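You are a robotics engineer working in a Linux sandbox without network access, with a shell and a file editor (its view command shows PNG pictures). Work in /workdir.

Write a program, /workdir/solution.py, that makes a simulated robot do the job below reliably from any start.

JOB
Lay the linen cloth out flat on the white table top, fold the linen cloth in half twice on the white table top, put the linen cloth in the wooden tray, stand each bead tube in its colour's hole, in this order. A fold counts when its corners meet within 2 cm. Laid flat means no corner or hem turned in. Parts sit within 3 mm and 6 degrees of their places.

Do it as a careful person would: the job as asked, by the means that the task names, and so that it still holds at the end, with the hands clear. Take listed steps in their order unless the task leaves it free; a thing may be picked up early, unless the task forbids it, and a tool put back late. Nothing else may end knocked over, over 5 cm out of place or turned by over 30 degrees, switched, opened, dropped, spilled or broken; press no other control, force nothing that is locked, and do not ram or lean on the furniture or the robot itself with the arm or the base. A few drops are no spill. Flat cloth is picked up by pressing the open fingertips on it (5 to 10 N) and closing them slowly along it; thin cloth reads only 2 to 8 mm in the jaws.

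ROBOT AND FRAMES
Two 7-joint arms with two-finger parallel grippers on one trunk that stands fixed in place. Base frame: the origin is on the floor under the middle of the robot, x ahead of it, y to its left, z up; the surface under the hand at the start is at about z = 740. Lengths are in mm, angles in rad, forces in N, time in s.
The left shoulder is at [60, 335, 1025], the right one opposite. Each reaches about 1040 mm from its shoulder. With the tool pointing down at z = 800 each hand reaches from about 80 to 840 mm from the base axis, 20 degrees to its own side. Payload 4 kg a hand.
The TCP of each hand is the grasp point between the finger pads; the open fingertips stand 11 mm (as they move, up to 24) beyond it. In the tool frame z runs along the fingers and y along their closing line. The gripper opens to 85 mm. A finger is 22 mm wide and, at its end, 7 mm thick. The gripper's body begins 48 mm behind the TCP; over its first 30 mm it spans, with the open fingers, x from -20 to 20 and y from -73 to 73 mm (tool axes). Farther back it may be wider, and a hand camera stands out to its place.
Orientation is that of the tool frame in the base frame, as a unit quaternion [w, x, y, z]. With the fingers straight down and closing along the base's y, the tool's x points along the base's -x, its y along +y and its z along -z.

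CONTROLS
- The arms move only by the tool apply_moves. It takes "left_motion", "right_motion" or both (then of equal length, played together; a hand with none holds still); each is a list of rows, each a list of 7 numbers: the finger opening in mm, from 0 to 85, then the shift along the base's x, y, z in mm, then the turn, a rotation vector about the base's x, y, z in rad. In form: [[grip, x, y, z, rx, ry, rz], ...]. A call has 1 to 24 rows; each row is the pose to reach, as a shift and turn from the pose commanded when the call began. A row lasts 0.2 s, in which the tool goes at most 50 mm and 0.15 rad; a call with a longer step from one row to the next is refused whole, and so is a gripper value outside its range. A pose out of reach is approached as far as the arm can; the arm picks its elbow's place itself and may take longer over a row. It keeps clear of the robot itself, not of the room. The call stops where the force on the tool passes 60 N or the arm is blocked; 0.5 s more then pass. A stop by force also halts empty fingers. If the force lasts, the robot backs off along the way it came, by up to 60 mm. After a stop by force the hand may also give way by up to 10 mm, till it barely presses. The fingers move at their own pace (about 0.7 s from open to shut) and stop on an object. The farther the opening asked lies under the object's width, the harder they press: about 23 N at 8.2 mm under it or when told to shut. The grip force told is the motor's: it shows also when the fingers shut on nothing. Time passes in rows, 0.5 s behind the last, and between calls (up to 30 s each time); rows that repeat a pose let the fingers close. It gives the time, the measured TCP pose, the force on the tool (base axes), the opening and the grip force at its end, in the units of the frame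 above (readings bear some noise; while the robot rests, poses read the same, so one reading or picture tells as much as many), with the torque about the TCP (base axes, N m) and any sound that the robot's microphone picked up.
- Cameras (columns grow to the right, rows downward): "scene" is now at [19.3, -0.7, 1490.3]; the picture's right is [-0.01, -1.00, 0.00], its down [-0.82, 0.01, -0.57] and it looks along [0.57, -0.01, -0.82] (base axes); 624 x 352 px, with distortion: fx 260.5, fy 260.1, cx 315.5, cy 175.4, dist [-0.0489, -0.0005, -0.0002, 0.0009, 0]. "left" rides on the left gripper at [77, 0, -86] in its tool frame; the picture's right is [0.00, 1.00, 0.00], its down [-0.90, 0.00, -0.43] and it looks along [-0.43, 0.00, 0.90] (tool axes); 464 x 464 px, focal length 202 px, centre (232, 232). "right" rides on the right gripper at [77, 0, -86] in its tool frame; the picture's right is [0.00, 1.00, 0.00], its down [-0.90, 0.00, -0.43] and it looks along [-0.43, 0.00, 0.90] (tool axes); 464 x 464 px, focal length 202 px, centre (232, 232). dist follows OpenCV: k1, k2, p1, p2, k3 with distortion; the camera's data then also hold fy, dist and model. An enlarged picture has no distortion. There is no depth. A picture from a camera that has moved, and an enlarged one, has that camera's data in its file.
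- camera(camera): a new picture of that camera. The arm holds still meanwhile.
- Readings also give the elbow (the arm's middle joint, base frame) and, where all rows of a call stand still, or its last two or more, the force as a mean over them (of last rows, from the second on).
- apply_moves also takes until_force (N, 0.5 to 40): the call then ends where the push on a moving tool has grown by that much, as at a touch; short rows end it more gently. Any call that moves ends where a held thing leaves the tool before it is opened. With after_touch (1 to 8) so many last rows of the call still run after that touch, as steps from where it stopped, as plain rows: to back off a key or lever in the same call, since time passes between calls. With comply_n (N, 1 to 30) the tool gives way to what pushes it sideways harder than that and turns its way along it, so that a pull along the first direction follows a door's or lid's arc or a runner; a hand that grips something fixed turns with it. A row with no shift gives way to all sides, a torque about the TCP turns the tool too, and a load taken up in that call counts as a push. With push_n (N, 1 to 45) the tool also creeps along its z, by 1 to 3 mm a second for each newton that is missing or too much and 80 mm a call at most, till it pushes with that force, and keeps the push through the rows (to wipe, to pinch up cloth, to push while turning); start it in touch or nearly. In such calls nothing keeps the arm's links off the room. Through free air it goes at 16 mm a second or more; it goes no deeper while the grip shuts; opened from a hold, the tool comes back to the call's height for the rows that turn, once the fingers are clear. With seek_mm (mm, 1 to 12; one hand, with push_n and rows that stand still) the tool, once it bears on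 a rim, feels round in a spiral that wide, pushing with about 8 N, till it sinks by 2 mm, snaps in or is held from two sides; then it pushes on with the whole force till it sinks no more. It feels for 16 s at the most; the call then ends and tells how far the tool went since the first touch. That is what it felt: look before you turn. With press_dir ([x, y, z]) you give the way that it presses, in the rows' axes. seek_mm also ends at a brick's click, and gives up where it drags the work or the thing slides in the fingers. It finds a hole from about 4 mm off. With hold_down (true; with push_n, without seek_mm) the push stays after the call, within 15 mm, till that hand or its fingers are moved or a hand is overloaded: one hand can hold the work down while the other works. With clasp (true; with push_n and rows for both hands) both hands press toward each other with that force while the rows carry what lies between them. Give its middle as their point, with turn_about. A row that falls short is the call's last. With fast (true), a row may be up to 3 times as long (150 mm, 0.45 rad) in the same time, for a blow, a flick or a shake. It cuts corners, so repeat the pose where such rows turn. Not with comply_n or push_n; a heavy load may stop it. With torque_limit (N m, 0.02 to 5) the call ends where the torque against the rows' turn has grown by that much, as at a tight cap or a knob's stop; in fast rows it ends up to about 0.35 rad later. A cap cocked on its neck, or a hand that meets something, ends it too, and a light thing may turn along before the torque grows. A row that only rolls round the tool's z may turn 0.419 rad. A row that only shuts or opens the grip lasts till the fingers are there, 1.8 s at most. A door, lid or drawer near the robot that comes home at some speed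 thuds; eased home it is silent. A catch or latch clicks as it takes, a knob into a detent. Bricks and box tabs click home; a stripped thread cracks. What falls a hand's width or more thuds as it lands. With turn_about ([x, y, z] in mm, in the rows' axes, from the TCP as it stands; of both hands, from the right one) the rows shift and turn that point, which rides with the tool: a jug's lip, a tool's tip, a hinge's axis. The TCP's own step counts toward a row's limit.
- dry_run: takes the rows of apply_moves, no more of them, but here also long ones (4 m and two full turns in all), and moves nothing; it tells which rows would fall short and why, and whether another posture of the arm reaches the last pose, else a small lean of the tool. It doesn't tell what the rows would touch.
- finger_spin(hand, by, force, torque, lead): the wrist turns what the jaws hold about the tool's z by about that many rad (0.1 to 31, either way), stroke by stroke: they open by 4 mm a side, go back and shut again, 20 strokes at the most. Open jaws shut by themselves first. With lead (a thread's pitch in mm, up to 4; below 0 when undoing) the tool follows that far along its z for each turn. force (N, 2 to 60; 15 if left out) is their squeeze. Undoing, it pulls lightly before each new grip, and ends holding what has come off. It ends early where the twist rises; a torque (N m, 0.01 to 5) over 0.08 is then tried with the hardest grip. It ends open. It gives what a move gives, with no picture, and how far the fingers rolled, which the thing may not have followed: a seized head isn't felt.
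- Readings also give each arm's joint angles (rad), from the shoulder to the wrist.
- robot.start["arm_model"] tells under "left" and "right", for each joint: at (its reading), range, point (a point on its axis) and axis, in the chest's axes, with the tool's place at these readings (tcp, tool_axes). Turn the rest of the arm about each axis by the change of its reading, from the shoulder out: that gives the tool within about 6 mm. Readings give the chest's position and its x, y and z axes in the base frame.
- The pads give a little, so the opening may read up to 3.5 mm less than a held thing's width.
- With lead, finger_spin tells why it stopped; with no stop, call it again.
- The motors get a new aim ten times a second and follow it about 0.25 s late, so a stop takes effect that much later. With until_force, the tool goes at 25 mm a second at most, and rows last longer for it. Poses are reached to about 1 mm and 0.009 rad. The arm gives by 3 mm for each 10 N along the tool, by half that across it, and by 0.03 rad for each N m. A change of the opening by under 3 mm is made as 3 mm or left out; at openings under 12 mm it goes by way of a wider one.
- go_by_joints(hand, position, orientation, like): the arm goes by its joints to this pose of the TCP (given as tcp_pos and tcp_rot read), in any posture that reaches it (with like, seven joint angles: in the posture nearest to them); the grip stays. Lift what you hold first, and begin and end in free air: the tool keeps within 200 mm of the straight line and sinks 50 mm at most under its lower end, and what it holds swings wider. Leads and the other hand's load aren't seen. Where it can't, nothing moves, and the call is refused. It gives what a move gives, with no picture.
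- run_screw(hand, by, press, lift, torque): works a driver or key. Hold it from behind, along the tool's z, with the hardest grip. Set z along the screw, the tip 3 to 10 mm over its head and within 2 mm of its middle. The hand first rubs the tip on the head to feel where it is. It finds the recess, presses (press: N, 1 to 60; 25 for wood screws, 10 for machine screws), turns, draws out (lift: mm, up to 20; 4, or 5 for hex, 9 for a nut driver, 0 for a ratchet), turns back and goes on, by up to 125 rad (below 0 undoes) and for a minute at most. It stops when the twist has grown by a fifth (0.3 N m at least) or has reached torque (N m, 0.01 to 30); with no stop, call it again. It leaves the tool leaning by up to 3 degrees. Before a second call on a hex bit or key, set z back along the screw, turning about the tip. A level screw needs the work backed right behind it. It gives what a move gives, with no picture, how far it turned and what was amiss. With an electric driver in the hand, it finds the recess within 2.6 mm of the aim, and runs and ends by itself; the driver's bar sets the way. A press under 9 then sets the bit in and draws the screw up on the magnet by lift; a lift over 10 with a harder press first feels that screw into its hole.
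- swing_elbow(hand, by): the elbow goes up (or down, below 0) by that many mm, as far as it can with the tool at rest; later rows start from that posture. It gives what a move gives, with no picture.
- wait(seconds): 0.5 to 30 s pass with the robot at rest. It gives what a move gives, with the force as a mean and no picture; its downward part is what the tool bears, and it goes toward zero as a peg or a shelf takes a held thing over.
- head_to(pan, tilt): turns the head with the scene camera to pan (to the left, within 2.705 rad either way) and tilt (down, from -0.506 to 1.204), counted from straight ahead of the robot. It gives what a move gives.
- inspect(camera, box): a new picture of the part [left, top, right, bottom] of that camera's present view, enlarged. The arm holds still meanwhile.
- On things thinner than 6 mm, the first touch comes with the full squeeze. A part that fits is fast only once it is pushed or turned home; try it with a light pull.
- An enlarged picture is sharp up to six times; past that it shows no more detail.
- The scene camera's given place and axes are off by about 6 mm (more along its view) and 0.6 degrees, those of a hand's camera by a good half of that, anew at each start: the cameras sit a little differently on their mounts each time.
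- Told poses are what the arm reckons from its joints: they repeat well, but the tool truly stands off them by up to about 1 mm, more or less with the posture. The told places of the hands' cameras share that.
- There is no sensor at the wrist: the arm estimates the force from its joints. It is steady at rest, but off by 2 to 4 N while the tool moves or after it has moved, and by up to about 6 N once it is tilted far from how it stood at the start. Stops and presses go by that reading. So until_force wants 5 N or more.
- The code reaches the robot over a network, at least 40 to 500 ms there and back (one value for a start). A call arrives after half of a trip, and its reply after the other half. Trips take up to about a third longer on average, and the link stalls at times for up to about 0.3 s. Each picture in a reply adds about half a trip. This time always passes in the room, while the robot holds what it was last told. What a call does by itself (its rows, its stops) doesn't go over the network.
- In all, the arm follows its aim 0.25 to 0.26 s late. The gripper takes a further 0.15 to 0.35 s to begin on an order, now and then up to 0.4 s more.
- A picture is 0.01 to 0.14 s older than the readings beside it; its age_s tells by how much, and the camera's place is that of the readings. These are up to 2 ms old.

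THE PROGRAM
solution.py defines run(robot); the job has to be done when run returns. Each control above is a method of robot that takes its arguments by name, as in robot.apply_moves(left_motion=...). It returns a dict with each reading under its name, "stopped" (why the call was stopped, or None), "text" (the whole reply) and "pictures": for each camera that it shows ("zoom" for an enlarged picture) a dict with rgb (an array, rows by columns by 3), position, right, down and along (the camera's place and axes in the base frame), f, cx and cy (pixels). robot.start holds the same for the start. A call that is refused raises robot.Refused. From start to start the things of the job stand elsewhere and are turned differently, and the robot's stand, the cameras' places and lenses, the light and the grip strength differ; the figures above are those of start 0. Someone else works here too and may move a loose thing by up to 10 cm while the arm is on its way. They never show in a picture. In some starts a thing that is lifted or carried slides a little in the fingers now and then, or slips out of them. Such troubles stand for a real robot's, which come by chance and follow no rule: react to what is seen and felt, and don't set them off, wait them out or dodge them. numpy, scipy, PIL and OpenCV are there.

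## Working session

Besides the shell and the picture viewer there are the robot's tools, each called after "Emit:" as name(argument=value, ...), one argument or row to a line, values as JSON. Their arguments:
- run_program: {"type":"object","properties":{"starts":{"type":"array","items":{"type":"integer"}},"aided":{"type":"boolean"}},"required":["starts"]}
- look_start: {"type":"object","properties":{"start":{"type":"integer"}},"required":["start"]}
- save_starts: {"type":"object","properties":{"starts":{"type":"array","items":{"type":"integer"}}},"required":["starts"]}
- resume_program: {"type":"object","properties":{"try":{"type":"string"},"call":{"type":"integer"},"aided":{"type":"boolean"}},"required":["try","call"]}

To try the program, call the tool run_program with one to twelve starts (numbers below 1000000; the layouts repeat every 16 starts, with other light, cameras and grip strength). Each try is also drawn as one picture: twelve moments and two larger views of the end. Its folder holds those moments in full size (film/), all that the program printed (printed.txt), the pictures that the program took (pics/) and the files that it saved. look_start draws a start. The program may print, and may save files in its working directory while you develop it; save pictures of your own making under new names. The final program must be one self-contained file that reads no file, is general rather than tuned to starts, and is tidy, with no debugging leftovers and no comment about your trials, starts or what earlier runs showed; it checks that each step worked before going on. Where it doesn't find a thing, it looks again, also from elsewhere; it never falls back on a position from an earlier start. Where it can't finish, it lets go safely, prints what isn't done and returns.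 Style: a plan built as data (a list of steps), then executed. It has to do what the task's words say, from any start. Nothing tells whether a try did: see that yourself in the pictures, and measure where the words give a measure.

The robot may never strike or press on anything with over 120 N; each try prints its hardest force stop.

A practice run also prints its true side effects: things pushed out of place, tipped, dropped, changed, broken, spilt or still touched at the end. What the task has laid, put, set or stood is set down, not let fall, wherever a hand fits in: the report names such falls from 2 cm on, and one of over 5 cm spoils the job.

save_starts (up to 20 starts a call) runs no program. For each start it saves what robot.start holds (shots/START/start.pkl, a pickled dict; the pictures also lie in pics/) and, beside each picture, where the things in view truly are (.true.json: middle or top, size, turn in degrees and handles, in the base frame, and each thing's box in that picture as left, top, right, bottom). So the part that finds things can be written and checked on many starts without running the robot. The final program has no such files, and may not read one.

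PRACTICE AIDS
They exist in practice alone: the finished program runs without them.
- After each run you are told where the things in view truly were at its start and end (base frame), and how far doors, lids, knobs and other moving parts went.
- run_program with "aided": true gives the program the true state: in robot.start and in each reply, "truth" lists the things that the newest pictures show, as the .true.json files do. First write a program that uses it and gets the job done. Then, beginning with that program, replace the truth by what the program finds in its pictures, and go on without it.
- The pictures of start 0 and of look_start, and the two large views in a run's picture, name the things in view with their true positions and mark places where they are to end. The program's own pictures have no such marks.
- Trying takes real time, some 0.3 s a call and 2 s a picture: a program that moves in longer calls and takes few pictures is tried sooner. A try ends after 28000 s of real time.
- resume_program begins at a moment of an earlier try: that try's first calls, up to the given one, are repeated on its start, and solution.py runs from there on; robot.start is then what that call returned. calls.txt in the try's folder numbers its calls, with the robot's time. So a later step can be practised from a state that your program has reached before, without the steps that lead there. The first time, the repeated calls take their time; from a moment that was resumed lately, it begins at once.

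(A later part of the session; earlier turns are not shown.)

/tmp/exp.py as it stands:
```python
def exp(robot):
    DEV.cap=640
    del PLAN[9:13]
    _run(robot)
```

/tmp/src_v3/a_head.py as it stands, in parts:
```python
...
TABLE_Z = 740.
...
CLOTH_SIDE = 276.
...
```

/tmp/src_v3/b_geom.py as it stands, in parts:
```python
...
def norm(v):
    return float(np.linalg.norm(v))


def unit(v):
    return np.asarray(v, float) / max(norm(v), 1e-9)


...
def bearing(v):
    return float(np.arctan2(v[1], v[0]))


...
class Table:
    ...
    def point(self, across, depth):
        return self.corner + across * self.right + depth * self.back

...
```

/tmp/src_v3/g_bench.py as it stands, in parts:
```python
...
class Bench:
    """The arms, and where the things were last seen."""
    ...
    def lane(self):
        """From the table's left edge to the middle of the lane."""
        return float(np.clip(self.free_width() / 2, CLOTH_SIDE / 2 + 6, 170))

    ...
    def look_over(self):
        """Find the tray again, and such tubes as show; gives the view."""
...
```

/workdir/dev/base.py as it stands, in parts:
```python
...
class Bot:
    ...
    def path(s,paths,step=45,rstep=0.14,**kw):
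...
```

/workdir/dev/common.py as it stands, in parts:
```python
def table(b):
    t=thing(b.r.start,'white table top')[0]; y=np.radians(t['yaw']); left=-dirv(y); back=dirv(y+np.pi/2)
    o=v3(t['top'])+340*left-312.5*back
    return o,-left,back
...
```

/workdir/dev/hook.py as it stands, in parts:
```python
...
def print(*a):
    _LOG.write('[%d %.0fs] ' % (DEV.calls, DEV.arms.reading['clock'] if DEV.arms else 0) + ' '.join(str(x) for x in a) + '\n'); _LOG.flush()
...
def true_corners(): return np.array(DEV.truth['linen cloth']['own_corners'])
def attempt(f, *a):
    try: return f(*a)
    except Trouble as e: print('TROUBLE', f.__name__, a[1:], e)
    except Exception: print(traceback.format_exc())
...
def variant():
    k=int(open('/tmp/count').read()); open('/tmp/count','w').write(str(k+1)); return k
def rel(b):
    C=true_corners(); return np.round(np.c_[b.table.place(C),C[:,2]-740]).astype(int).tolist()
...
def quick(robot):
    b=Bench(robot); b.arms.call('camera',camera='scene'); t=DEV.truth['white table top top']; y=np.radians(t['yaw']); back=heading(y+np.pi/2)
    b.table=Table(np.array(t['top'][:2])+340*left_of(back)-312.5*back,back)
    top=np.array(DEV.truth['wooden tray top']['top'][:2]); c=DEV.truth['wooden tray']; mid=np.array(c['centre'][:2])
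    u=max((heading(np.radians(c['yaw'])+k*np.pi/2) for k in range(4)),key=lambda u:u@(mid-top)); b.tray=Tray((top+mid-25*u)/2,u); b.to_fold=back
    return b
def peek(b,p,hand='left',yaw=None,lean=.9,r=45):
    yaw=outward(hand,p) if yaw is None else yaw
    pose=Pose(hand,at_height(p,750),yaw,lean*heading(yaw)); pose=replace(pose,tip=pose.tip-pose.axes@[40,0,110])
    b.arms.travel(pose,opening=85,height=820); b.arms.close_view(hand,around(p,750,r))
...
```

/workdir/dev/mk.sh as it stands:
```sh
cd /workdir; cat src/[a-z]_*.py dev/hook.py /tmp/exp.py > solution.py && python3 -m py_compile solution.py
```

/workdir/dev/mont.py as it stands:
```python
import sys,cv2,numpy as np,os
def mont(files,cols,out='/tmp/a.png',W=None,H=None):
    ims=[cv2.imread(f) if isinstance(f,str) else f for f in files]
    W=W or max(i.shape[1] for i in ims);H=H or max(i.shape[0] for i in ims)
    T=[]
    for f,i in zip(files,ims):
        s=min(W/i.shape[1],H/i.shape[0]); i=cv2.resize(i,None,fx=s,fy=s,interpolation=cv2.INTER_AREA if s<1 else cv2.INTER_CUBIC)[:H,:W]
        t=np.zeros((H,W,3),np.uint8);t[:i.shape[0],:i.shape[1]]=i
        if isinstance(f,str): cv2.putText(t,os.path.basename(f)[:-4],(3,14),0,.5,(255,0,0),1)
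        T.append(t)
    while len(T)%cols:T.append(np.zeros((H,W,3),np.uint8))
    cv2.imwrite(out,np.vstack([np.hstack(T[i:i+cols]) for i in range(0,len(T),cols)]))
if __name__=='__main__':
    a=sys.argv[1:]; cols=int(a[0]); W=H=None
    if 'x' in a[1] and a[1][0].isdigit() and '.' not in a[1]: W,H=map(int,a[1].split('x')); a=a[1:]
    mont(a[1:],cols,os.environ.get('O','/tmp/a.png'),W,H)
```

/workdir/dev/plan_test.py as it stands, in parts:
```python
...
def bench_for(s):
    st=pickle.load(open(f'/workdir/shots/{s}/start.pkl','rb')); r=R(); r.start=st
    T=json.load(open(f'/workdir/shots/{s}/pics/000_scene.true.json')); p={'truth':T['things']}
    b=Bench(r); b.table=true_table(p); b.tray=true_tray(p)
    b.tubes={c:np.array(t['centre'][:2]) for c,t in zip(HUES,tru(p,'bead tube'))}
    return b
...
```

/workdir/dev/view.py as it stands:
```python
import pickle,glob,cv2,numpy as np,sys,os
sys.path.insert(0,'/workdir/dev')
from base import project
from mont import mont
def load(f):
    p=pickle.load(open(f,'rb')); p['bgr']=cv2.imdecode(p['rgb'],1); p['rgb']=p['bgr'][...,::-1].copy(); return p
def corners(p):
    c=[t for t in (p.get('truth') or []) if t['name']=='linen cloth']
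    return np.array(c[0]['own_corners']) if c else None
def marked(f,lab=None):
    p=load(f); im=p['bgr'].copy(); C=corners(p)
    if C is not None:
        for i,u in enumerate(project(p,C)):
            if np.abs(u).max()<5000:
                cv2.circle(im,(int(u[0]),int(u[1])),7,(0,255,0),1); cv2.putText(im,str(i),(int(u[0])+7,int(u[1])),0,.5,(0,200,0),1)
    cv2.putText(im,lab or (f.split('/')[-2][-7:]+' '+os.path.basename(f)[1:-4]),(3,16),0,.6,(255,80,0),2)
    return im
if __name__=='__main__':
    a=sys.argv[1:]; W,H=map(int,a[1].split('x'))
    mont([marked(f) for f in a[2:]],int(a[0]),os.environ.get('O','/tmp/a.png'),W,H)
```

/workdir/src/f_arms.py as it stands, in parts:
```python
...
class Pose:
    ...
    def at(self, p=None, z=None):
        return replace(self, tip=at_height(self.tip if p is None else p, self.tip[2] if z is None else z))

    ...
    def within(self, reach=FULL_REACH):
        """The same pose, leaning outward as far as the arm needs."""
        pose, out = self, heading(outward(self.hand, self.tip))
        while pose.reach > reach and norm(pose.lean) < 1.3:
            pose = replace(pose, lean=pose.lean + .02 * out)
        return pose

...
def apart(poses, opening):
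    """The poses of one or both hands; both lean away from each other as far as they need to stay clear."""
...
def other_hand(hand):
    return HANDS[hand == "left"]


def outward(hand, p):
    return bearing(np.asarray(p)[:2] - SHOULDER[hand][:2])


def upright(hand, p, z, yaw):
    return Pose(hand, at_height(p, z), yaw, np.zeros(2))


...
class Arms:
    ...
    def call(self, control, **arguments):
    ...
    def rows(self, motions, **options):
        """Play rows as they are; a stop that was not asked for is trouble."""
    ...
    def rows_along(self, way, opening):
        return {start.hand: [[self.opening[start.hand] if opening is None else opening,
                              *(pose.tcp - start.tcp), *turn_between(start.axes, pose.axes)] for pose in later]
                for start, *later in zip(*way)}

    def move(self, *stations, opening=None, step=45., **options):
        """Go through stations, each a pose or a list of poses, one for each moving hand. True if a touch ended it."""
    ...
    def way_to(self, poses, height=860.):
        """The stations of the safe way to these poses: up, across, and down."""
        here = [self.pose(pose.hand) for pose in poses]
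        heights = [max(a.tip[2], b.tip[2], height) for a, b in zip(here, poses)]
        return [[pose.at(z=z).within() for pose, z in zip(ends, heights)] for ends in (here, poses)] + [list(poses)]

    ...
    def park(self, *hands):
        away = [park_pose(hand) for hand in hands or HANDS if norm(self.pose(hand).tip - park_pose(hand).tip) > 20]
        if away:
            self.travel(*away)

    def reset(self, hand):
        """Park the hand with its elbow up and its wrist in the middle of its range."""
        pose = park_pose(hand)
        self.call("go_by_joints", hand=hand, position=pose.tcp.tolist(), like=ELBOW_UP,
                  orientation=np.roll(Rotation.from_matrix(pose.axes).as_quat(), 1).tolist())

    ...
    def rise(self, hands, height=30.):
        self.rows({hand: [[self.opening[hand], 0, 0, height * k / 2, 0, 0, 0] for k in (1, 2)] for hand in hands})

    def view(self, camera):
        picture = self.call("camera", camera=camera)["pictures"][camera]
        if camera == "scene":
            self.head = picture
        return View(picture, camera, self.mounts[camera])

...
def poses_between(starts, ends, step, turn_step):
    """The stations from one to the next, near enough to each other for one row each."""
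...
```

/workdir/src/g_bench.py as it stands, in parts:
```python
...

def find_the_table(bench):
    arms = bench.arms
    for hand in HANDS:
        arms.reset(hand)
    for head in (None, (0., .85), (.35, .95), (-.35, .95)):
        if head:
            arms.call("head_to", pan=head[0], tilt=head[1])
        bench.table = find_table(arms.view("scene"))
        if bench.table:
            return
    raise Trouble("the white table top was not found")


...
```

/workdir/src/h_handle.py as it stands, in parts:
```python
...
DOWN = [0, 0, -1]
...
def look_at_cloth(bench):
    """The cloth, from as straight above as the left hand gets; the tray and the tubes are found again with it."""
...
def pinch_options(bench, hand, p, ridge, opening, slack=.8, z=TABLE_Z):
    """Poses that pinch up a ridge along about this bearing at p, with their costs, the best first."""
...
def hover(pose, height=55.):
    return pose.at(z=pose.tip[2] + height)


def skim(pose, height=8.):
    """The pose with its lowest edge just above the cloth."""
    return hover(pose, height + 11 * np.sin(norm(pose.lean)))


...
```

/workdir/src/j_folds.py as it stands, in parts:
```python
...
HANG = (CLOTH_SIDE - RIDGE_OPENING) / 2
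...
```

View /tmp/a.png

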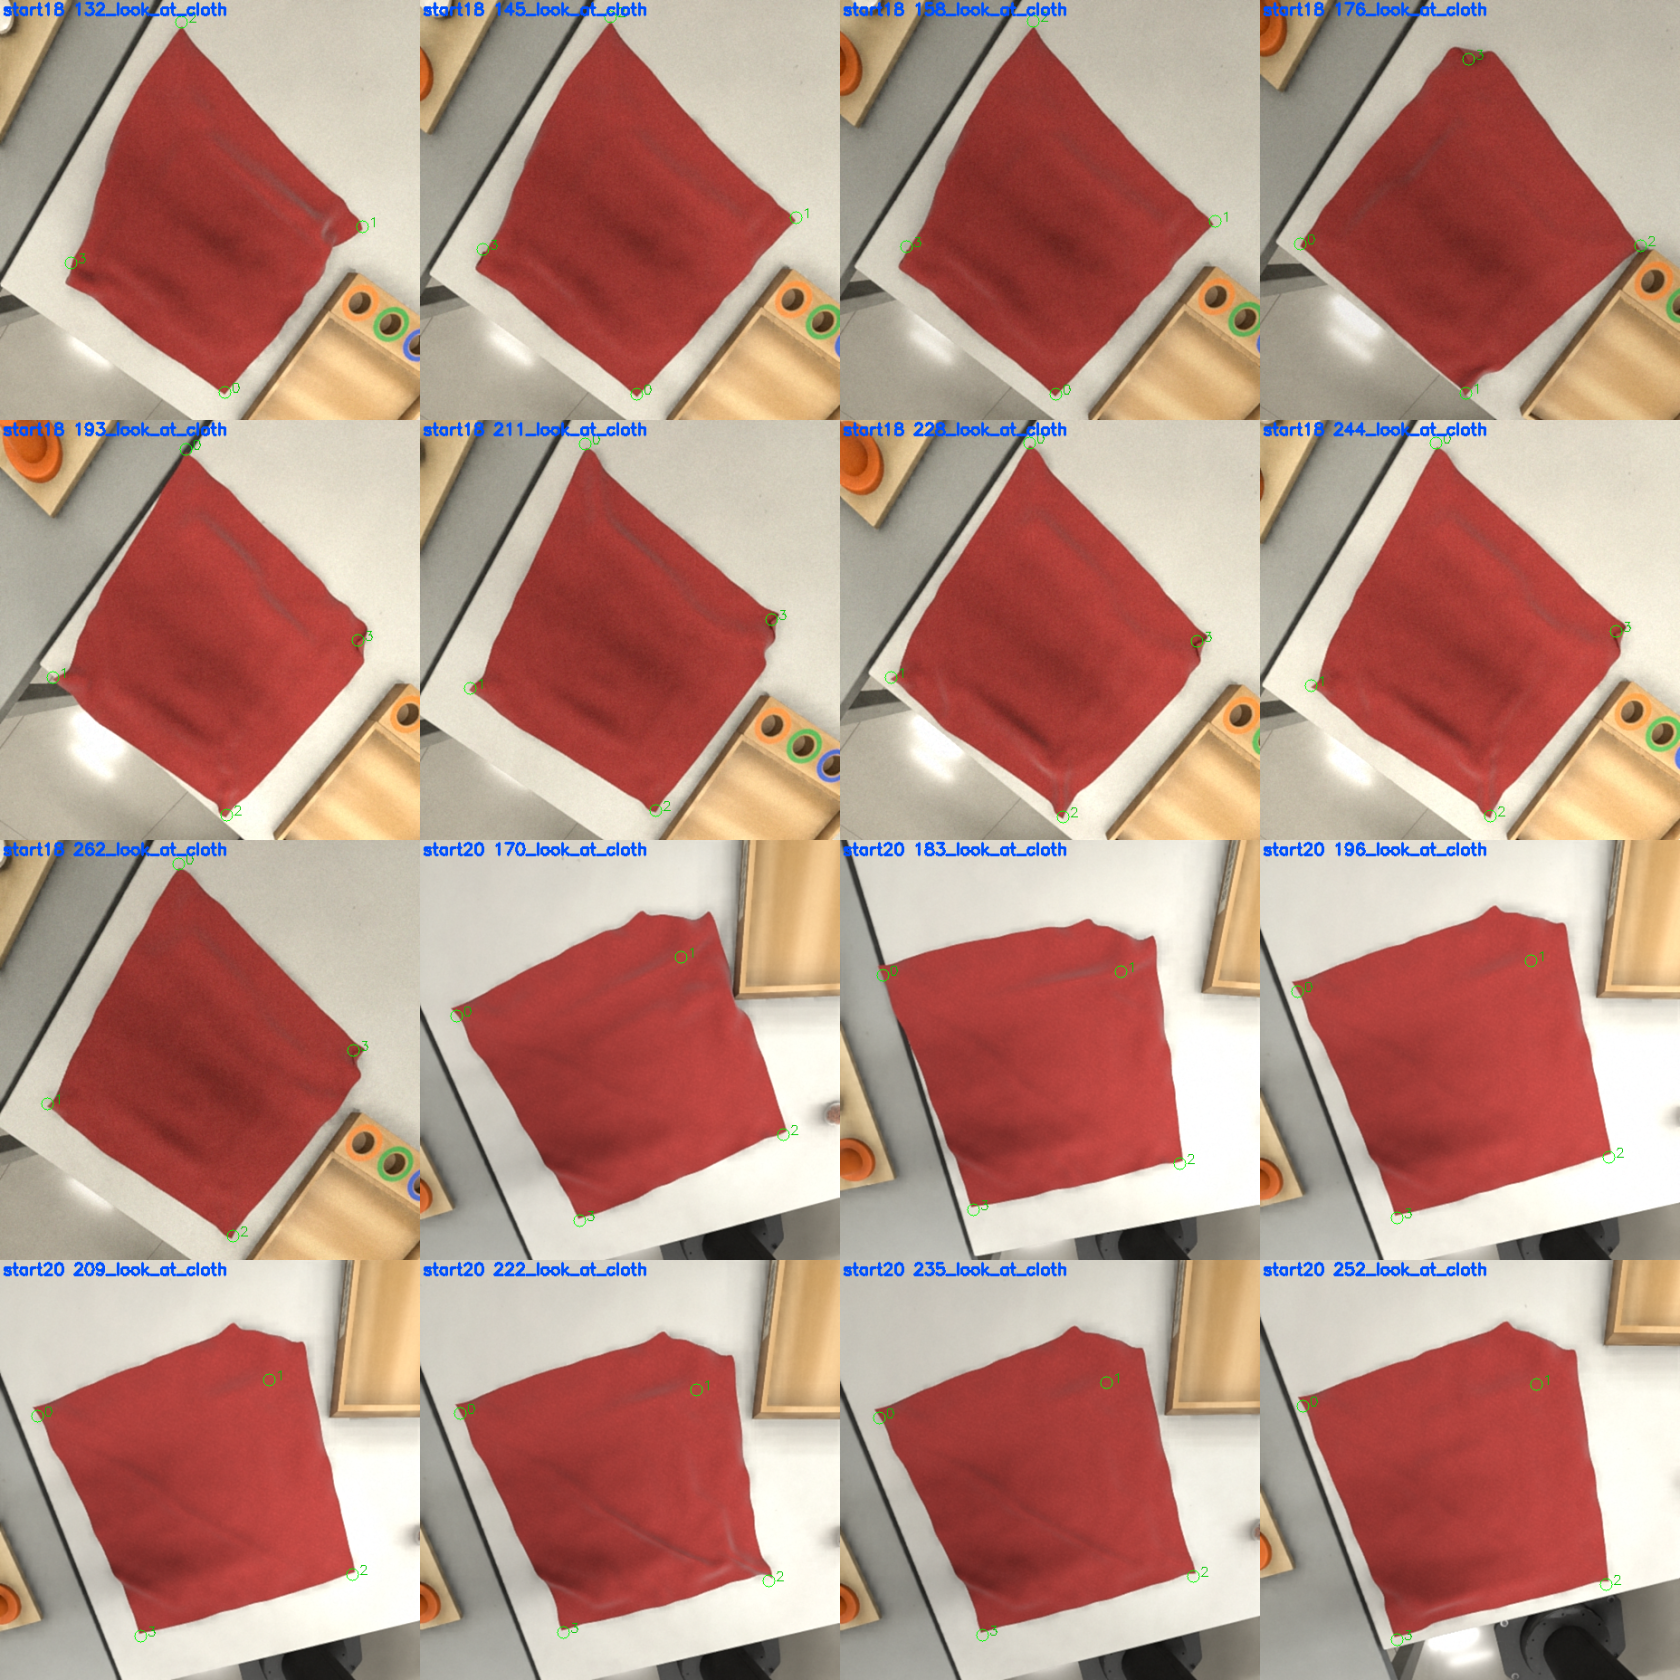

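```bash
cd /workdir; for s in 19 29 16 30; do echo == $s; grep -E "STATE|tent|pinched" runs/044_start$s/log.txt | awk '/FLAT/{f=1} f' | cut -c1-170 | head -16; done; python3 - <<'E'
import sys,glob
sys.path.insert(0,'dev')
from view import marked
from mont import mont
def after(s,n,k): return [f for f in sorted(glob.glob(f'runs/044_start{s}/d*look_at_cloth.pkl')) if int(f.split('/d')[-1][:3])>=n][:k]
fs=after(19,78,6)+after(29,100,5)+after(16,145,2)+after(22,170,2)+after(24,218,1)
mont([marked(f) for f in fs],4,'/tmp/a.png',420,420)
E
```

```text
== 19
[78 202s] STATE area 0.96 open 0.96 FLAT [[7, 11, 1], [277, 15, 12], [278, 284, 3], [12, 280, 1]]
[82 222s] pinched [('left', 2.4), ('right', 2.8)]
[85 223s]   tent [2.4, 2.8] seen [[80.0, 84.5], [80.0, 83.5]] true [-83.8 -81.6  88.3  81.2] [-140.5  125.5  132.  -136.2]
[93 244s] STATE area 0.48 open 0.49  [[7, 49, 2], [277, 50, 11], [288, 52, 2], [13, 49, 1]]
[97 267s] pinched [('left', 3.2), ('right', 9.2)]
[99 268s]   tent [3.2, 9.2] seen [[96.5, 96.0]] true [-98.7  87.3  98.3 -96.7] [60.7 64.2 61.3 58.7]
[113 301s] STATE area 0.44 open 0.45  [[18, 54, 2], [266, 55, 13], [278, 57, 2], [22, 55, 1]]
[123 325s] STATE area 0.48 open 0.49  [[18, 48, 2], [286, 56, 12], [296, 58, 2], [21, 49, 1]]
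[127 343s] pinched [('left', 3.2), ('right', 2.8)]
[129 344s]   tent [3.2, 2.8] seen [[88.0, 95.0]] true [-86.6  87.6  98.6 -86.5] [70.5 66.5 63.8 68.5]
[137 368s] STATE area 0.25 open 0.27  [[246, 46, 3], [248, 58, 1], [237, 39, 1], [244, 45, 3]]
[142 390s] pinched [('right', 2.4)]
[152 416s] STATE area 0.25 open 0.24  [[411, 241, 11], [413, 241, 6], [402, 245, 6], [400, 247, 6]]
== 29
[101 228s] STATE area 0.96 open 0.96 FLAT [[51, 58, 6], [319, 85, 4], [299, 353, 5], [32, 333, 1]]
[105 251s] pinched [('left', 2.8), ('right', 2.8)]
[108 253s]   tent [2.8, 2.8] seen [[85.0, 87.0], [86.0, 86.0]] true [-88.5 -85.7  86.9  88.5] [-131.2  134.8  140.2 -128.4]
[116 275s] STATE area 0.45 open 0.46  [[39, 41, 8], [308, 48, 5], [315, 55, 5], [40, 44, 1]]
[124 300s] STATE area 0.45 open 0.47  [[152, 15, 8], [362, 184, 5], [362, 192, 4], [151, 18, 1]]
[128 321s] pinched [('left', 3.2), ('right', 2.8)]
[130 323s]   tent [3.2, 2.8] seen [[97.0, 90.0]] true [-91.9  80.7  91.9 -92.9] [62.9 65.1 57.6 63. ]
[138 347s] STATE area 0.25 open 0.26  [[260, 53, 7], [250, 74, 1], [240, 56, 1], [252, 49, 1]]
[142 358s] pinched [('left', 10.5)]
[153 382s] STATE area 0.25 open 0.25  [[604, 80, 25], [587, 68, 6], [575, 54, 6], [575, 53, 9]]
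== 16
[146 357s] STATE area 0.94 open 0.94 FLAT [[307, 271, 19], [43, 273, 5], [32, 15, 5], [300, 9, 6]]
[150 378s] pinched [('left', 3.1), ('right', 2.9)]
[153 379s]   tent [3.1, 2.9] seen [[81.0, 78.0], [83.5, 79.0]] true [ 89.6  82.3 -76.8 -86.4] [ 136.1 -119.9 -137.4  131.3]
[161 401s] STATE area 0.48 open 0.49  [[330, 91, 1], [55, 57, 1], [27, 73, 3], [299, 46, 2]]
[168 424s] STATE area 0.48 open 0.5  [[344, 207, 1], [144, 15, 1], [112, 12, 3], [343, 154, 3]]
[172 446s] pinched [('left', 3.6), ('right', 9.6)]
[174 447s]   tent [3.6, 9.6] seen [[102.0, 87.0]] true [ 122.1  -78.1 -105.7   86.3] [12.4 65.7 52.4 67.6]
[186 472s] STATE area 0.38 open 0.4  [[315, 209, 1], [162, 45, 1], [124, 43, 6], [321, 146, 2]]
[190 481s] STATE area 0.38 open 0.4  [[315, 209, 1], [162, 45, 1], [124, 43, 6], [321, 146, 2]]
[197 495s] pinched [('left', 2.1), ('right', 2.1)]
[207 522s] STATE area 0.9 open 0.91 it is not spread out [[297, 278, 15], [35, 281, 6], [34, 13, 4], [289, 18, 4]]
[223 559s] STATE area 0.95 open 0.97 FLAT [[299, 287, 11], [30, 284, 6], [27, 18, 3], [300, 18, 1]]
[227 578s] pinched [('left', 2.3), ('right', 2.9)]
[230 579s]   tent [2.3, 2.9] seen [[87.0, 79.0], [86.0, 88.5]] true [ 88.8  90.  -77.5 -88. ] [ 139.1 -129.6 -139.   133.1]
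[238 601s] STATE area 0.77 open 0.78  [[276, 286, 11], [35, 259, 6], [22, 58, 3], [292, 33, 1]]
[245 615s] pinched [('left', 2.1), ('right', 7.5)]
== 30
[122 314s] STATE area 0.94 open 0.97 FLAT [[283, 327, 16], [21, 341, 9], [10, 67, 1], [283, 65, 1]]
[138 350s] STATE area 0.95 open 0.97 FLAT [[286, 334, 15], [21, 342, 9], [12, 67, 1], [286, 66, 1]]
[142 368s] pinched [('left', 2.5), ('right', 3.1)]
[145 370s]   tent [2.5, 3.1] seen [[89.0, 84.0], [86.0, 84.0]] true [ 81.5  87.8 -86.3 -87.6] [ 131.1 -136.  -141.   129.1]
[153 393s] STATE area 0.47 open 0.48  [[294, 48, 1], [17, 50, 1], [13, 52, 1], [287, 44, 5]]
[157 406s] pinched [('left', 2.5), ('right', 3.7)]
[159 407s]   tent [2.5, 3.7] seen [[87.5, 96.5]] true [ 97.3 -87.5 -88.5  90.4] [59.6 70.1 69.2 63.7]
[173 440s] STATE area 0.45 open 0.46  [[288, 56, 1], [21, 49, 1], [18, 50, 1], [284, 53, 4]]
[183 464s] STATE area 0.47 open 0.48  [[298, 55, 1], [23, 44, 1], [21, 45, 1], [293, 51, 4]]
[187 484s] pinched [('left', 2.8), ('right', 3.1)]
[189 485s]   tent [2.8, 3.1] seen [[83.0, 97.0]] true [ 97.8 -83.6 -83.6  87.6] [58.1 71.6 71.6 66.9]
[203 519s] STATE area 0.46 open 0.48  [[305, 58, 1], [41, 36, 1], [39, 36, 1], [295, 49, 3]]
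[207 532s] pinched [('left', 8.7), ('right', 9.9)]
[209 533s]   tent [8.7, 9.9] seen [[88.0, 99.0]] true [ 98.4 -86.3 -87.3  86.9] [65.3 71.4 72.3 72.6]
[223 566s] STATE area 0.47 open 0.49  [[318, 67, 1], [50, 30, 1], [48, 30, 1], [310, 59, 3]]
[227 580s] pinched [('left', 2.8), ('right', 11.2)]
```

View /tmp/a.png

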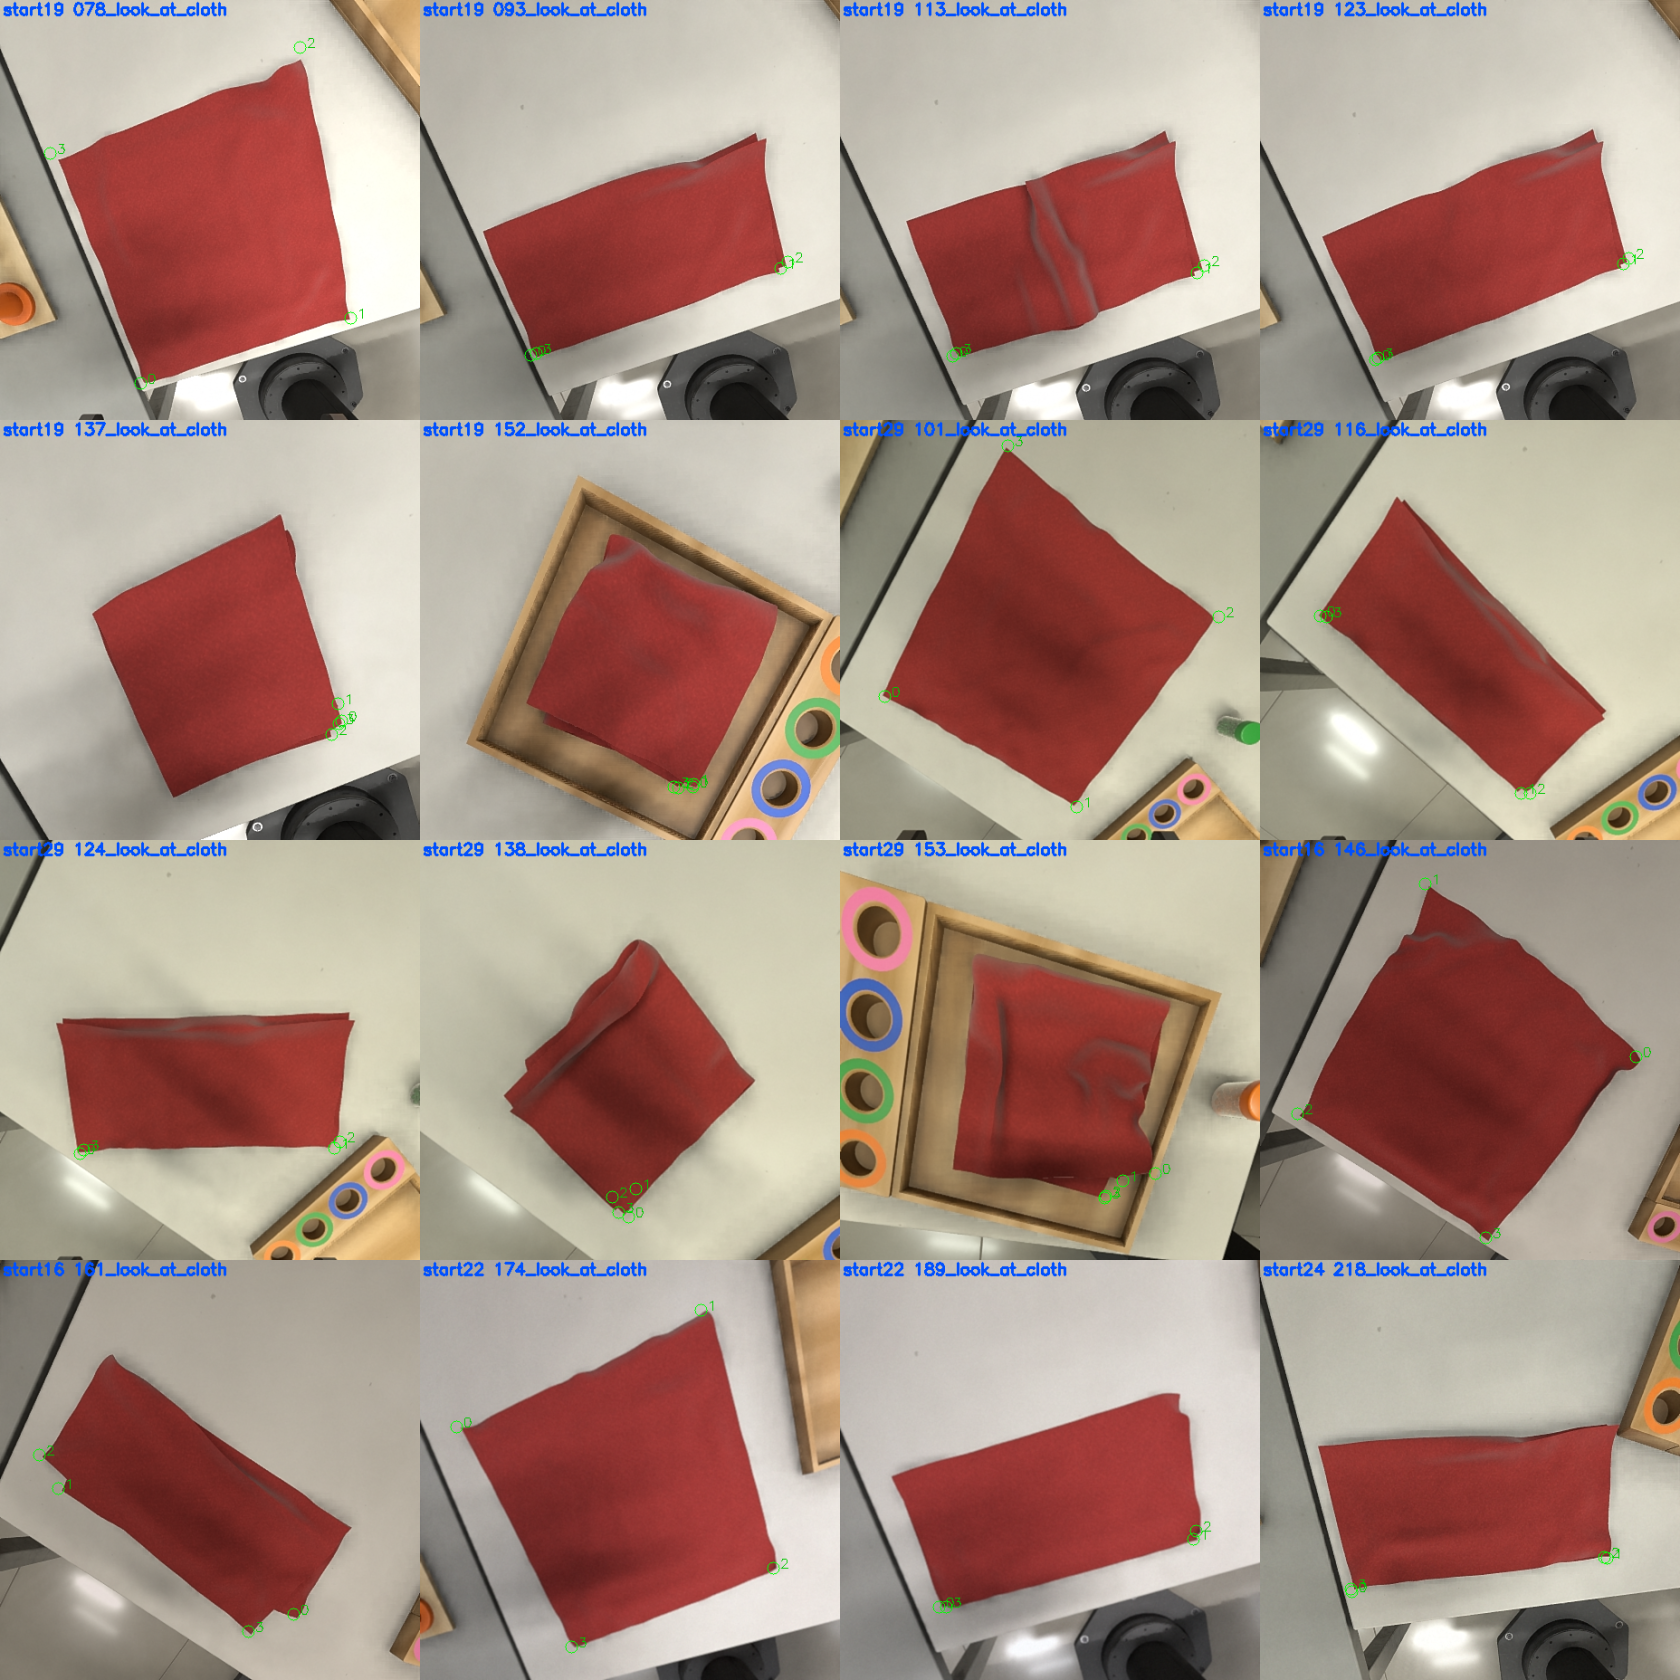

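```bash
cd /workdir; ls runs | awk -F_ '{print $1}' | uniq -c | tr '\n' ' '; ls runs | grep -v '^0[0-9][0-9]_start[0-9]*$' | head -100 | tr '\n' ' '; grep -l RESULT runs/*/log.txt | wc -l; grep -H RESULT runs/*/log.txt | sed 's/runs\///; s/\/log.txt//' | cut -c1-190 | tail -70
```

```text
      1 002       1 003       6 004       3 005       3 006       8 007       6 008       8 009       6 010       5 011       1 012       8 013      12 014       9 015      12 016       4 017       3 018      12 019      12 020       1 021       1 022       1 023       1 024       1 025       1 026       1 027       1 028       1 029       3 030       1 031       1 032       1 033       1 034       1 035       1 036       1 037       1 038       1 039      12 040       1 041      12 042      12 043      12 044 5
024_start4:[15 334s] RESULT {'a': 45, 'd': 2, 'g': 40, 'l1': 0, 'l2': 0} MAX 49 [[4, 70, 3], [-25, 86, 35], [-1, 78, 19], [9, 64, 7]] top 37.0 open 0.22
025_start4:[17 334s] RESULT {'a': 45, 'd': 2, 'g': 40, 'l1': 0.8, 'l2': 0.6} MAX 280 [[-1, 74, 3], [274, 56, 2], [279, 58, 3], [3, 68, 6]] top 25.0 open 0.48
026_start4:[17 333s] RESULT {'a': 68, 'd': -3, 'g': 30, 'l1': 0.8, 'l2': 0.6} MAX 280 [[-1, 74, 3], [274, 56, 2], [279, 58, 3], [3, 68, 6]] top 25.0 open 0.48
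027_start4:[19 338s] RESULT {'g': 44, 'd': 24, 'f': 10} MAX 109 [[223, 100, 6], [245, 128, 1], [173, 152, 5], [272, 196, 10]] top 49.0 open 0.28
028_start4:[19 344s] RESULT {'g': 62, 'd': 40, 'f': 12} MAX 47 [[238, 68, 5], [218, 74, 6], [201, 84, 4], [248, 78, 3]] top 34.0 open 0.24
```

```bash
cd /workdir; cat > dev/mounts.py <<'E'
# mounts.py RUN_startN ... -> writes /tmp/mounts.py : MOUNTS = {clock-free key: mounts}
import sys,glob,pickle,numpy as np
out={}
for d in sys.argv[1:]:
    m={}
    for f in sorted(glob.glob(f'/workdir/runs/{d}/d*.pkl')):
        q=pickle.load(open(f,'rb'))
        if np.any(q['mount']): m[q['camera']]=np.round(q['mount'],5).tolist()
        for t in q['truth']:
            if t['name']=='bead tube' and 'key' not in m and 'find_the_table' in f: m['key']=None
    first=pickle.load(open(sorted(glob.glob(f'/workdir/runs/{d}/d*.pkl'))[0],'rb'))
    m.pop('key',None)
    out[tuple(np.round(first['position'],1).tolist())]=m
open('/tmp/mounts.py','w').write('MOUNTS='+repr(out)+'\n')
print(out)
E
python3 dev/mounts.py 044_start19 044_start29 044_start18 044_start20 044_start22 044_start30 044_start24| cut -c1-600
python3 - <<'E'
s=open('/workdir/dev/hook.py').read()
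s=s.replace("b.to_fold=back\n    return b","b.to_fold=back\n    k=min(MOUNTS,key=lambda k:norm(np.array(k)-b.arms.head['position'])); print('mount key',norm(np.array(k)-b.arms.head['position'])); b.arms.mounts.update({c:np.array(m) for c,m in MOUNTS[k].items()})\n    return b").replace("b=Bench(robot); b.arms.call('camera',camera='scene');","b=Bench(robot); b.arms.view('scene');")
open('/workdir/dev/hook.py','w').write(s)
E
sed -i 's#dev/hook.py /tmp/exp.py#dev/hook.py /tmp/mounts.py /tmp/exp.py#' dev/mk.sh; sed -n '76,80p' runs/044_start19/calls.txt | cut -c1-150; cat dev/last.sh
```

```text
{(23.0, -8.7, 1495.7): {'right': [2.46152, -0.29415, 4.89173, -0.0008, 0.00758, 0.00197], 'scene': [-1.35052, 2.63711, -1.43446, -0.00545, -0.0046, -0.00581], 'left': [-2.84147, 2.27509, -9.24361, 0.00668, -0.00024, 0.00012]}, (17.0, 7.6, 1488.2): {'right': [1.94066, 2.56955, 0.4423, 0.00087, -0.00044, -0.00045], 'scene': [1.47715, 0.31337, 0.34993, -0.00196, 0.00453, 0.00359], 'left': [1.85873, 2.02591, -1.73288, 0.00247, 0.00213, 0.00071]}, (18.8, 7.3, 1490.3): {'right': [-1.17837, -2.34021, 9.13319, 0.00331, -0.00254, -0.00102], 'scene': [1.35577, 3.47236, -1.51343, -0.00801, 0.00414, 0.005
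76 197.1 s inspect
77 201.7 s apply_moves
78 201.9 s inspect
79 208.2 s apply_moves
80 209.7 s apply_moves
# last.sh N cols WxH pattern : logs and pictures of the last N runs
cd /workdir; R=$(ls -d runs/* | tail -$1); for r in $R; do echo "== $r"; grep -E "${5:-.}" $r/log.txt | cut -c1-200; done
python3 dev/view.py $2 $3 $(for r in $R; do ls $r/d*.pkl | grep -E "$4"; done)
```

```bash
cd /workdir; echo 0 > /tmp/count; cat > /tmp/exp.py <<'E'
def set_ridge(g):
    G=globals(); G['RIDGE_OPENING']=g; G['HANG']=(CLOTH_SIDE-g)/2; G['EDGE_LAY']=((-50, HANG - 45), (10, 55), (80, 35), (150+(62-g)/2, 16))
def iron(b,pin,start,end,hand='right',force=3,opening=1):
    a=b.arms; o=other_hand(hand); way=unit(end-start)
    P=upright(o,pin,TABLE_Z,outward(o,pin)).within(700); Q=pinch_options(b,hand,start,bearing(way)+np.pi/2,0,1.5)[0][1]
    P,Q=apart([P,Q],10)
    a.move(*a.way_to([hover(P),hover(Q)],820.),[skim(P,3.),skim(Q,3.)],opening=opening)
    a.rows({o:[[opening,0,0,0,0,0,0]]*5},push_n=12,press_dir=DOWN,hold_down=True)
    w=[[Q]]*4+poses_between([Q],[Q.at(end)],8,.14)
    a.rows(a.rows_along(w,None),push_n=force,press_dir=DOWN); print('force',a.reading[hand+'_ft_force'],a.reading[o+'_ft_force'])
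    a.rise([hand,o],50)
def exp(robot):
    k=variant(); b=quick(robot); b.look_over(); c=look_at_cloth(b)
    if k<2:
        set_ridge((40.,50.)[k]); b.setbacks['first ridge']=9; globals()['tolerance']=lambda *a:99
        attempt(fold_in_half,b); peek(b,b.table.point(b.lane()+138,170),'right')
    else:
        C=true_corners()[:,:2]; m=C.mean(0); out=unit(C[1]-m)
        peek(b,C[1],'right',lean=.8,r=55); b.arms.park()
        iron(b,m-20*out,C[1]-75*out,C[1]+5*out); print(rel(b))
        look_at_cloth(b); b.arms.park('left'); peek(b,C[1],'right',lean=.8,r=55)
E
sh dev/mk.sh
```

```text
(no output)
```

Emit:
resume_program(
  try="044_start19",
  call=78,
  aided=true,
)

```text
start 19: the program ran to its end; ended at 259 s after 23 calls; force stops 0; side effects: none; picture: runs/045_start19/film.png
truly, at the start (base frame, mm): linen cloth middle [661.0, 131.0, 759.0], its own corners [[594.0, 188.0, 759.0], [635.0, 125.0, 741.0], [608.0, 78.0, 741.0], [745.0, 173.0, 741.0]], 23% lying open; white table top top [723.0, -27.0, 740.0], turned -90.0 degrees; wooden tray top [730.0, -102.0, 745.0], turned 121.0 degrees; wooden tray middle [708.0, -115.0, 754.0], turned 121.0 degrees; bead tube middle [702.0, -291.0, 768.0], turned 14.0 degrees; bead tube middle [521.0, -319.0, 768.0], turned 145.0 degrees; bead tube middle [752.0, -297.0, 768.0], turned 27.0 degrees; bead tube middle [510.0, -213.0, 768.0], turned 26.0 degrees; cone holder middle [563.0, 418.0, 774.0], turned -90.0 degrees
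truly, at the end (base frame, mm): linen cloth middle [519.0, 168.0, 742.0], its own corners [[455.0, 308.0, 742.0], [456.0, 37.0, 752.0], [458.0, 27.0, 743.0], [455.0, 303.0, 741.0]], 50% lying open; white table top top [723.0, -27.0, 740.0], turned -90.0 degrees; wooden tray top [730.0, -102.0, 745.0], turned 121.0 degrees; wooden tray middle [708.0, -115.0, 754.0], turned 121.0 degrees; bead tube middle [702.0, -291.0, 768.0], turned 14.0 degrees; bead tube middle [521.0, -319.0, 768.0], turned 145.0 degrees; bead tube middle [752.0, -297.0, 768.0], turned 27.0 degrees; bead tube middle [510.0, -213.0, 768.0], turned 26.0 degrees; cone holder middle [563.0, 418.0, 774.0], turned -90.0 degrees; tension disc middle [627.0, 418.0, 762.0], turned -90.0 degrees; tension disc middle [561.0, 498.0, 762.0], turned -90.0 degrees; tension weight middle [679.0, 418.0, 759.0], turned -90.0 degrees; violet cord cone middle [743.0, 418.0, 813.0], turned -90.0 degrees; spooler parts board middle [655.0, 458.0, 757.0], turned -90.0 degrees; guide arm middle [654.0, 498.0, 765.0], turned -90.0 degrees
```

Emit:
resume_program(
  try="044_start19",
  call=78,
  aided=true,
)

```text
start 19: the program ran to its end; ended at 261 s after 23 calls; force stops 0; side effects: none; picture: runs/046_start19/film.png
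truly, at the start (base frame, mm): linen cloth middle [661.0, 131.0, 759.0], its own corners [[594.0, 188.0, 759.0], [635.0, 125.0, 741.0], [608.0, 78.0, 741.0], [745.0, 173.0, 741.0]], 23% lying open; white table top top [723.0, -27.0, 740.0], turned -90.0 degrees; wooden tray top [730.0, -102.0, 745.0], turned 121.0 degrees; wooden tray middle [708.0, -115.0, 754.0], turned 121.0 degrees; bead tube middle [702.0, -291.0, 768.0], turned 14.0 degrees; bead tube middle [521.0, -319.0, 768.0], turned 145.0 degrees; bead tube middle [752.0, -297.0, 768.0], turned 27.0 degrees; bead tube middle [510.0, -213.0, 768.0], turned 26.0 degrees; cone holder middle [563.0, 418.0, 774.0], turned -90.0 degrees
truly, at the end (base frame, mm): linen cloth middle [525.0, 160.0, 743.0], its own corners [[454.0, 295.0, 741.0], [459.0, 23.0, 749.0], [472.0, 24.0, 742.0], [469.0, 300.0, 742.0]], 50% lying open; white table top top [723.0, -27.0, 740.0], turned -90.0 degrees; wooden tray top [730.0, -102.0, 745.0], turned 121.0 degrees; wooden tray middle [708.0, -115.0, 754.0], turned 121.0 degrees; bead tube middle [510.0, -213.0, 768.0], turned 26.0 degrees; cone holder middle [563.0, 418.0, 774.0], turned -90.0 degrees; tension disc middle [627.0, 418.0, 762.0], turned -90.0 degrees; tension weight middle [679.0, 418.0, 759.0], turned -90.0 degrees; tension disc middle [561.0, 498.0, 762.0], turned -90.0 degrees; violet cord cone middle [743.0, 418.0, 813.0], turned -90.0 degrees; spooler parts board middle [655.0, 458.0, 757.0], turned -90.0 degrees; guide arm middle [654.0, 498.0, 765.0], turned -90.0 degrees
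```

Emit:
resume_program(
  try="044_start19",
  call=78,
  aided=true,
)

```text
start 19: the program ran to its end; ended at 218 s after 7 calls; force stops 0; side effects: none; picture: runs/047_start19/film.png
truly, at the start (base frame, mm): linen cloth middle [661.0, 131.0, 759.0], its own corners [[594.0, 188.0, 759.0], [635.0, 125.0, 741.0], [608.0, 78.0, 741.0], [745.0, 173.0, 741.0]], 23% lying open; white table top top [723.0, -27.0, 740.0], turned -90.0 degrees; wooden tray top [730.0, -102.0, 745.0], turned 121.0 degrees; wooden tray middle [708.0, -115.0, 754.0], turned 121.0 degrees; bead tube middle [702.0, -291.0, 768.0], turned 14.0 degrees; bead tube middle [521.0, -319.0, 768.0], turned 145.0 degrees; bead tube middle [752.0, -297.0, 768.0], turned 27.0 degrees; bead tube middle [510.0, -213.0, 768.0], turned 26.0 degrees; cone holder middle [563.0, 418.0, 774.0], turned -90.0 degrees
truly, at the end (base frame, mm): linen cloth middle [553.0, 171.0, 742.0], its own corners [[417.0, 310.0, 741.0], [421.0, 40.0, 752.0], [690.0, 39.0, 743.0], [686.0, 305.0, 741.0]], 96% lying open; white table top top [723.0, -27.0, 740.0], turned -90.0 degrees; wooden tray top [730.0, -102.0, 745.0], turned 121.0 degrees; wooden tray middle [708.0, -115.0, 754.0], turned 121.0 degrees; bead tube middle [702.0, -291.0, 768.0], turned 14.0 degrees; bead tube middle [521.0, -319.0, 768.0], turned 145.0 degrees; bead tube middle [752.0, -297.0, 768.0], turned 27.0 degrees; bead tube middle [510.0, -213.0, 768.0], turned 26.0 degrees; cone holder middle [563.0, 418.0, 774.0], turned -90.0 degrees; tension disc middle [627.0, 418.0, 762.0], turned -90.0 degrees; tension weight middle [679.0, 418.0, 759.0], turned -90.0 degrees; tension disc middle [561.0, 498.0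, 762.0], turned -90.0 degrees; violet cord cone middle [743.0, 418.0, 813.0], turned -90.0 degrees; spooler parts board middle [655.0, 458.0, 757.0], turned -90.0 degrees; guide arm middle [654.0, 498.0, 765.0], turned -90.0 degrees
```

```bash
cd /workdir; sh dev/last.sh 3 4 420x420 'look_at|peek'
```

```text
== runs/045_start19
[1 202s] mount key 0.0
[6 212s] STATE area 0.96 open 0.96 FLAT [[3, 6, 1], [273, 10, 12], [274, 280, 3], [8, 276, 1]]
[10 228s] pinched [('left', 2.0), ('right', 2.0)]
[13 229s]   tent [2.0, 2.0] seen [[96.0, 102.0], [98.0, 98.5]] true [-99.9 -98.7 101.3  97. ] [-139.5  127.5  133.3 -134.8]
[21 250s] STATE area 0.5 open 0.5  [[5, 44, 2], [276, 46, 12], [286, 48, 3], [10, 44, 1]]
[21 250s]   frame [278.8 135.7 277.2 136.4] fill 1.00 skew -0.7 {'21': 14, '30': 5}
== runs/046_start19
[1 202s] mount key 0.0
[6 212s] STATE area 0.96 open 0.96 FLAT [[3, 6, 1], [273, 10, 12], [274, 280, 3], [8, 276, 1]]
[10 230s] pinched [('left', 2.4), ('right', 2.0)]
[13 231s]   tent [2.4, 2.0] seen [[81.5, 100.0], [94.0, 84.0]] true [-98.  -92.7  87.3  82.1] [-131.4  135.7  133.2 -134.9]
[21 252s] STATE area 0.49 open 0.5  [[18, 44, 1], [290, 48, 9], [289, 62, 2], [13, 58, 2]]
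[21 252s]   frame [276.5 132.4 277.1 138.6] fill 1.00 skew -5.0 {'21': 15, '30': 16}
== runs/047_start19
[1 202s] mount key 0.0
[6 210s] STATE area 0.96 open 0.96 FLAT [[3, 6, 1], [273, 10, 12], [274, 280, 3], [8, 276, 1]]
[7 218s] SHORT ['right hand out of reach, approached as far as the arm can: row 14 (row 14: joint 4 at its end (1 is at the shoulder); short by 31.0 mm and 0.0 rad)']
[7 218s] Traceback (most recent call last):
  File "solution.py", line 1878, in run
    try: (globals().get('exp') or _run)(robot)
         ~~~~~~~~~~~~~~~~~~~~~~~~~~~~~~^^^^^^^
  File "solution.py", line 1900, in exp
    peek(b,C[1],'right',lean=.8,r=55); b.arms.park()
    ~~~~^^^^^^^^^^^^^^^^^^^^^^^^^^^^^
  File "solution.py", line 1868, in peek
    b.arms.travel(pose,opening=85,height=820); b.arms.close_view(hand,around(p,750,r))
    ~~~~~~~~~~~~~^^^^^^^^^^^^^^^^^^^^^^^^^^^^
  File "solution.py", line 724, in travel
    self.move(*self.way_to(poses, height), opening=opening)
    ~~~~~~~~~^^^^^^^^^^^^^^^^^^^^^^^^^^^^^^^^^^^^^^^^^^^^^^
  File "solution.py", line 704, in move
    raise Trouble(f"the {pose.hand} hand fell short of its aim")
<run_path>.Trouble: the right hand fell short of its aim
```

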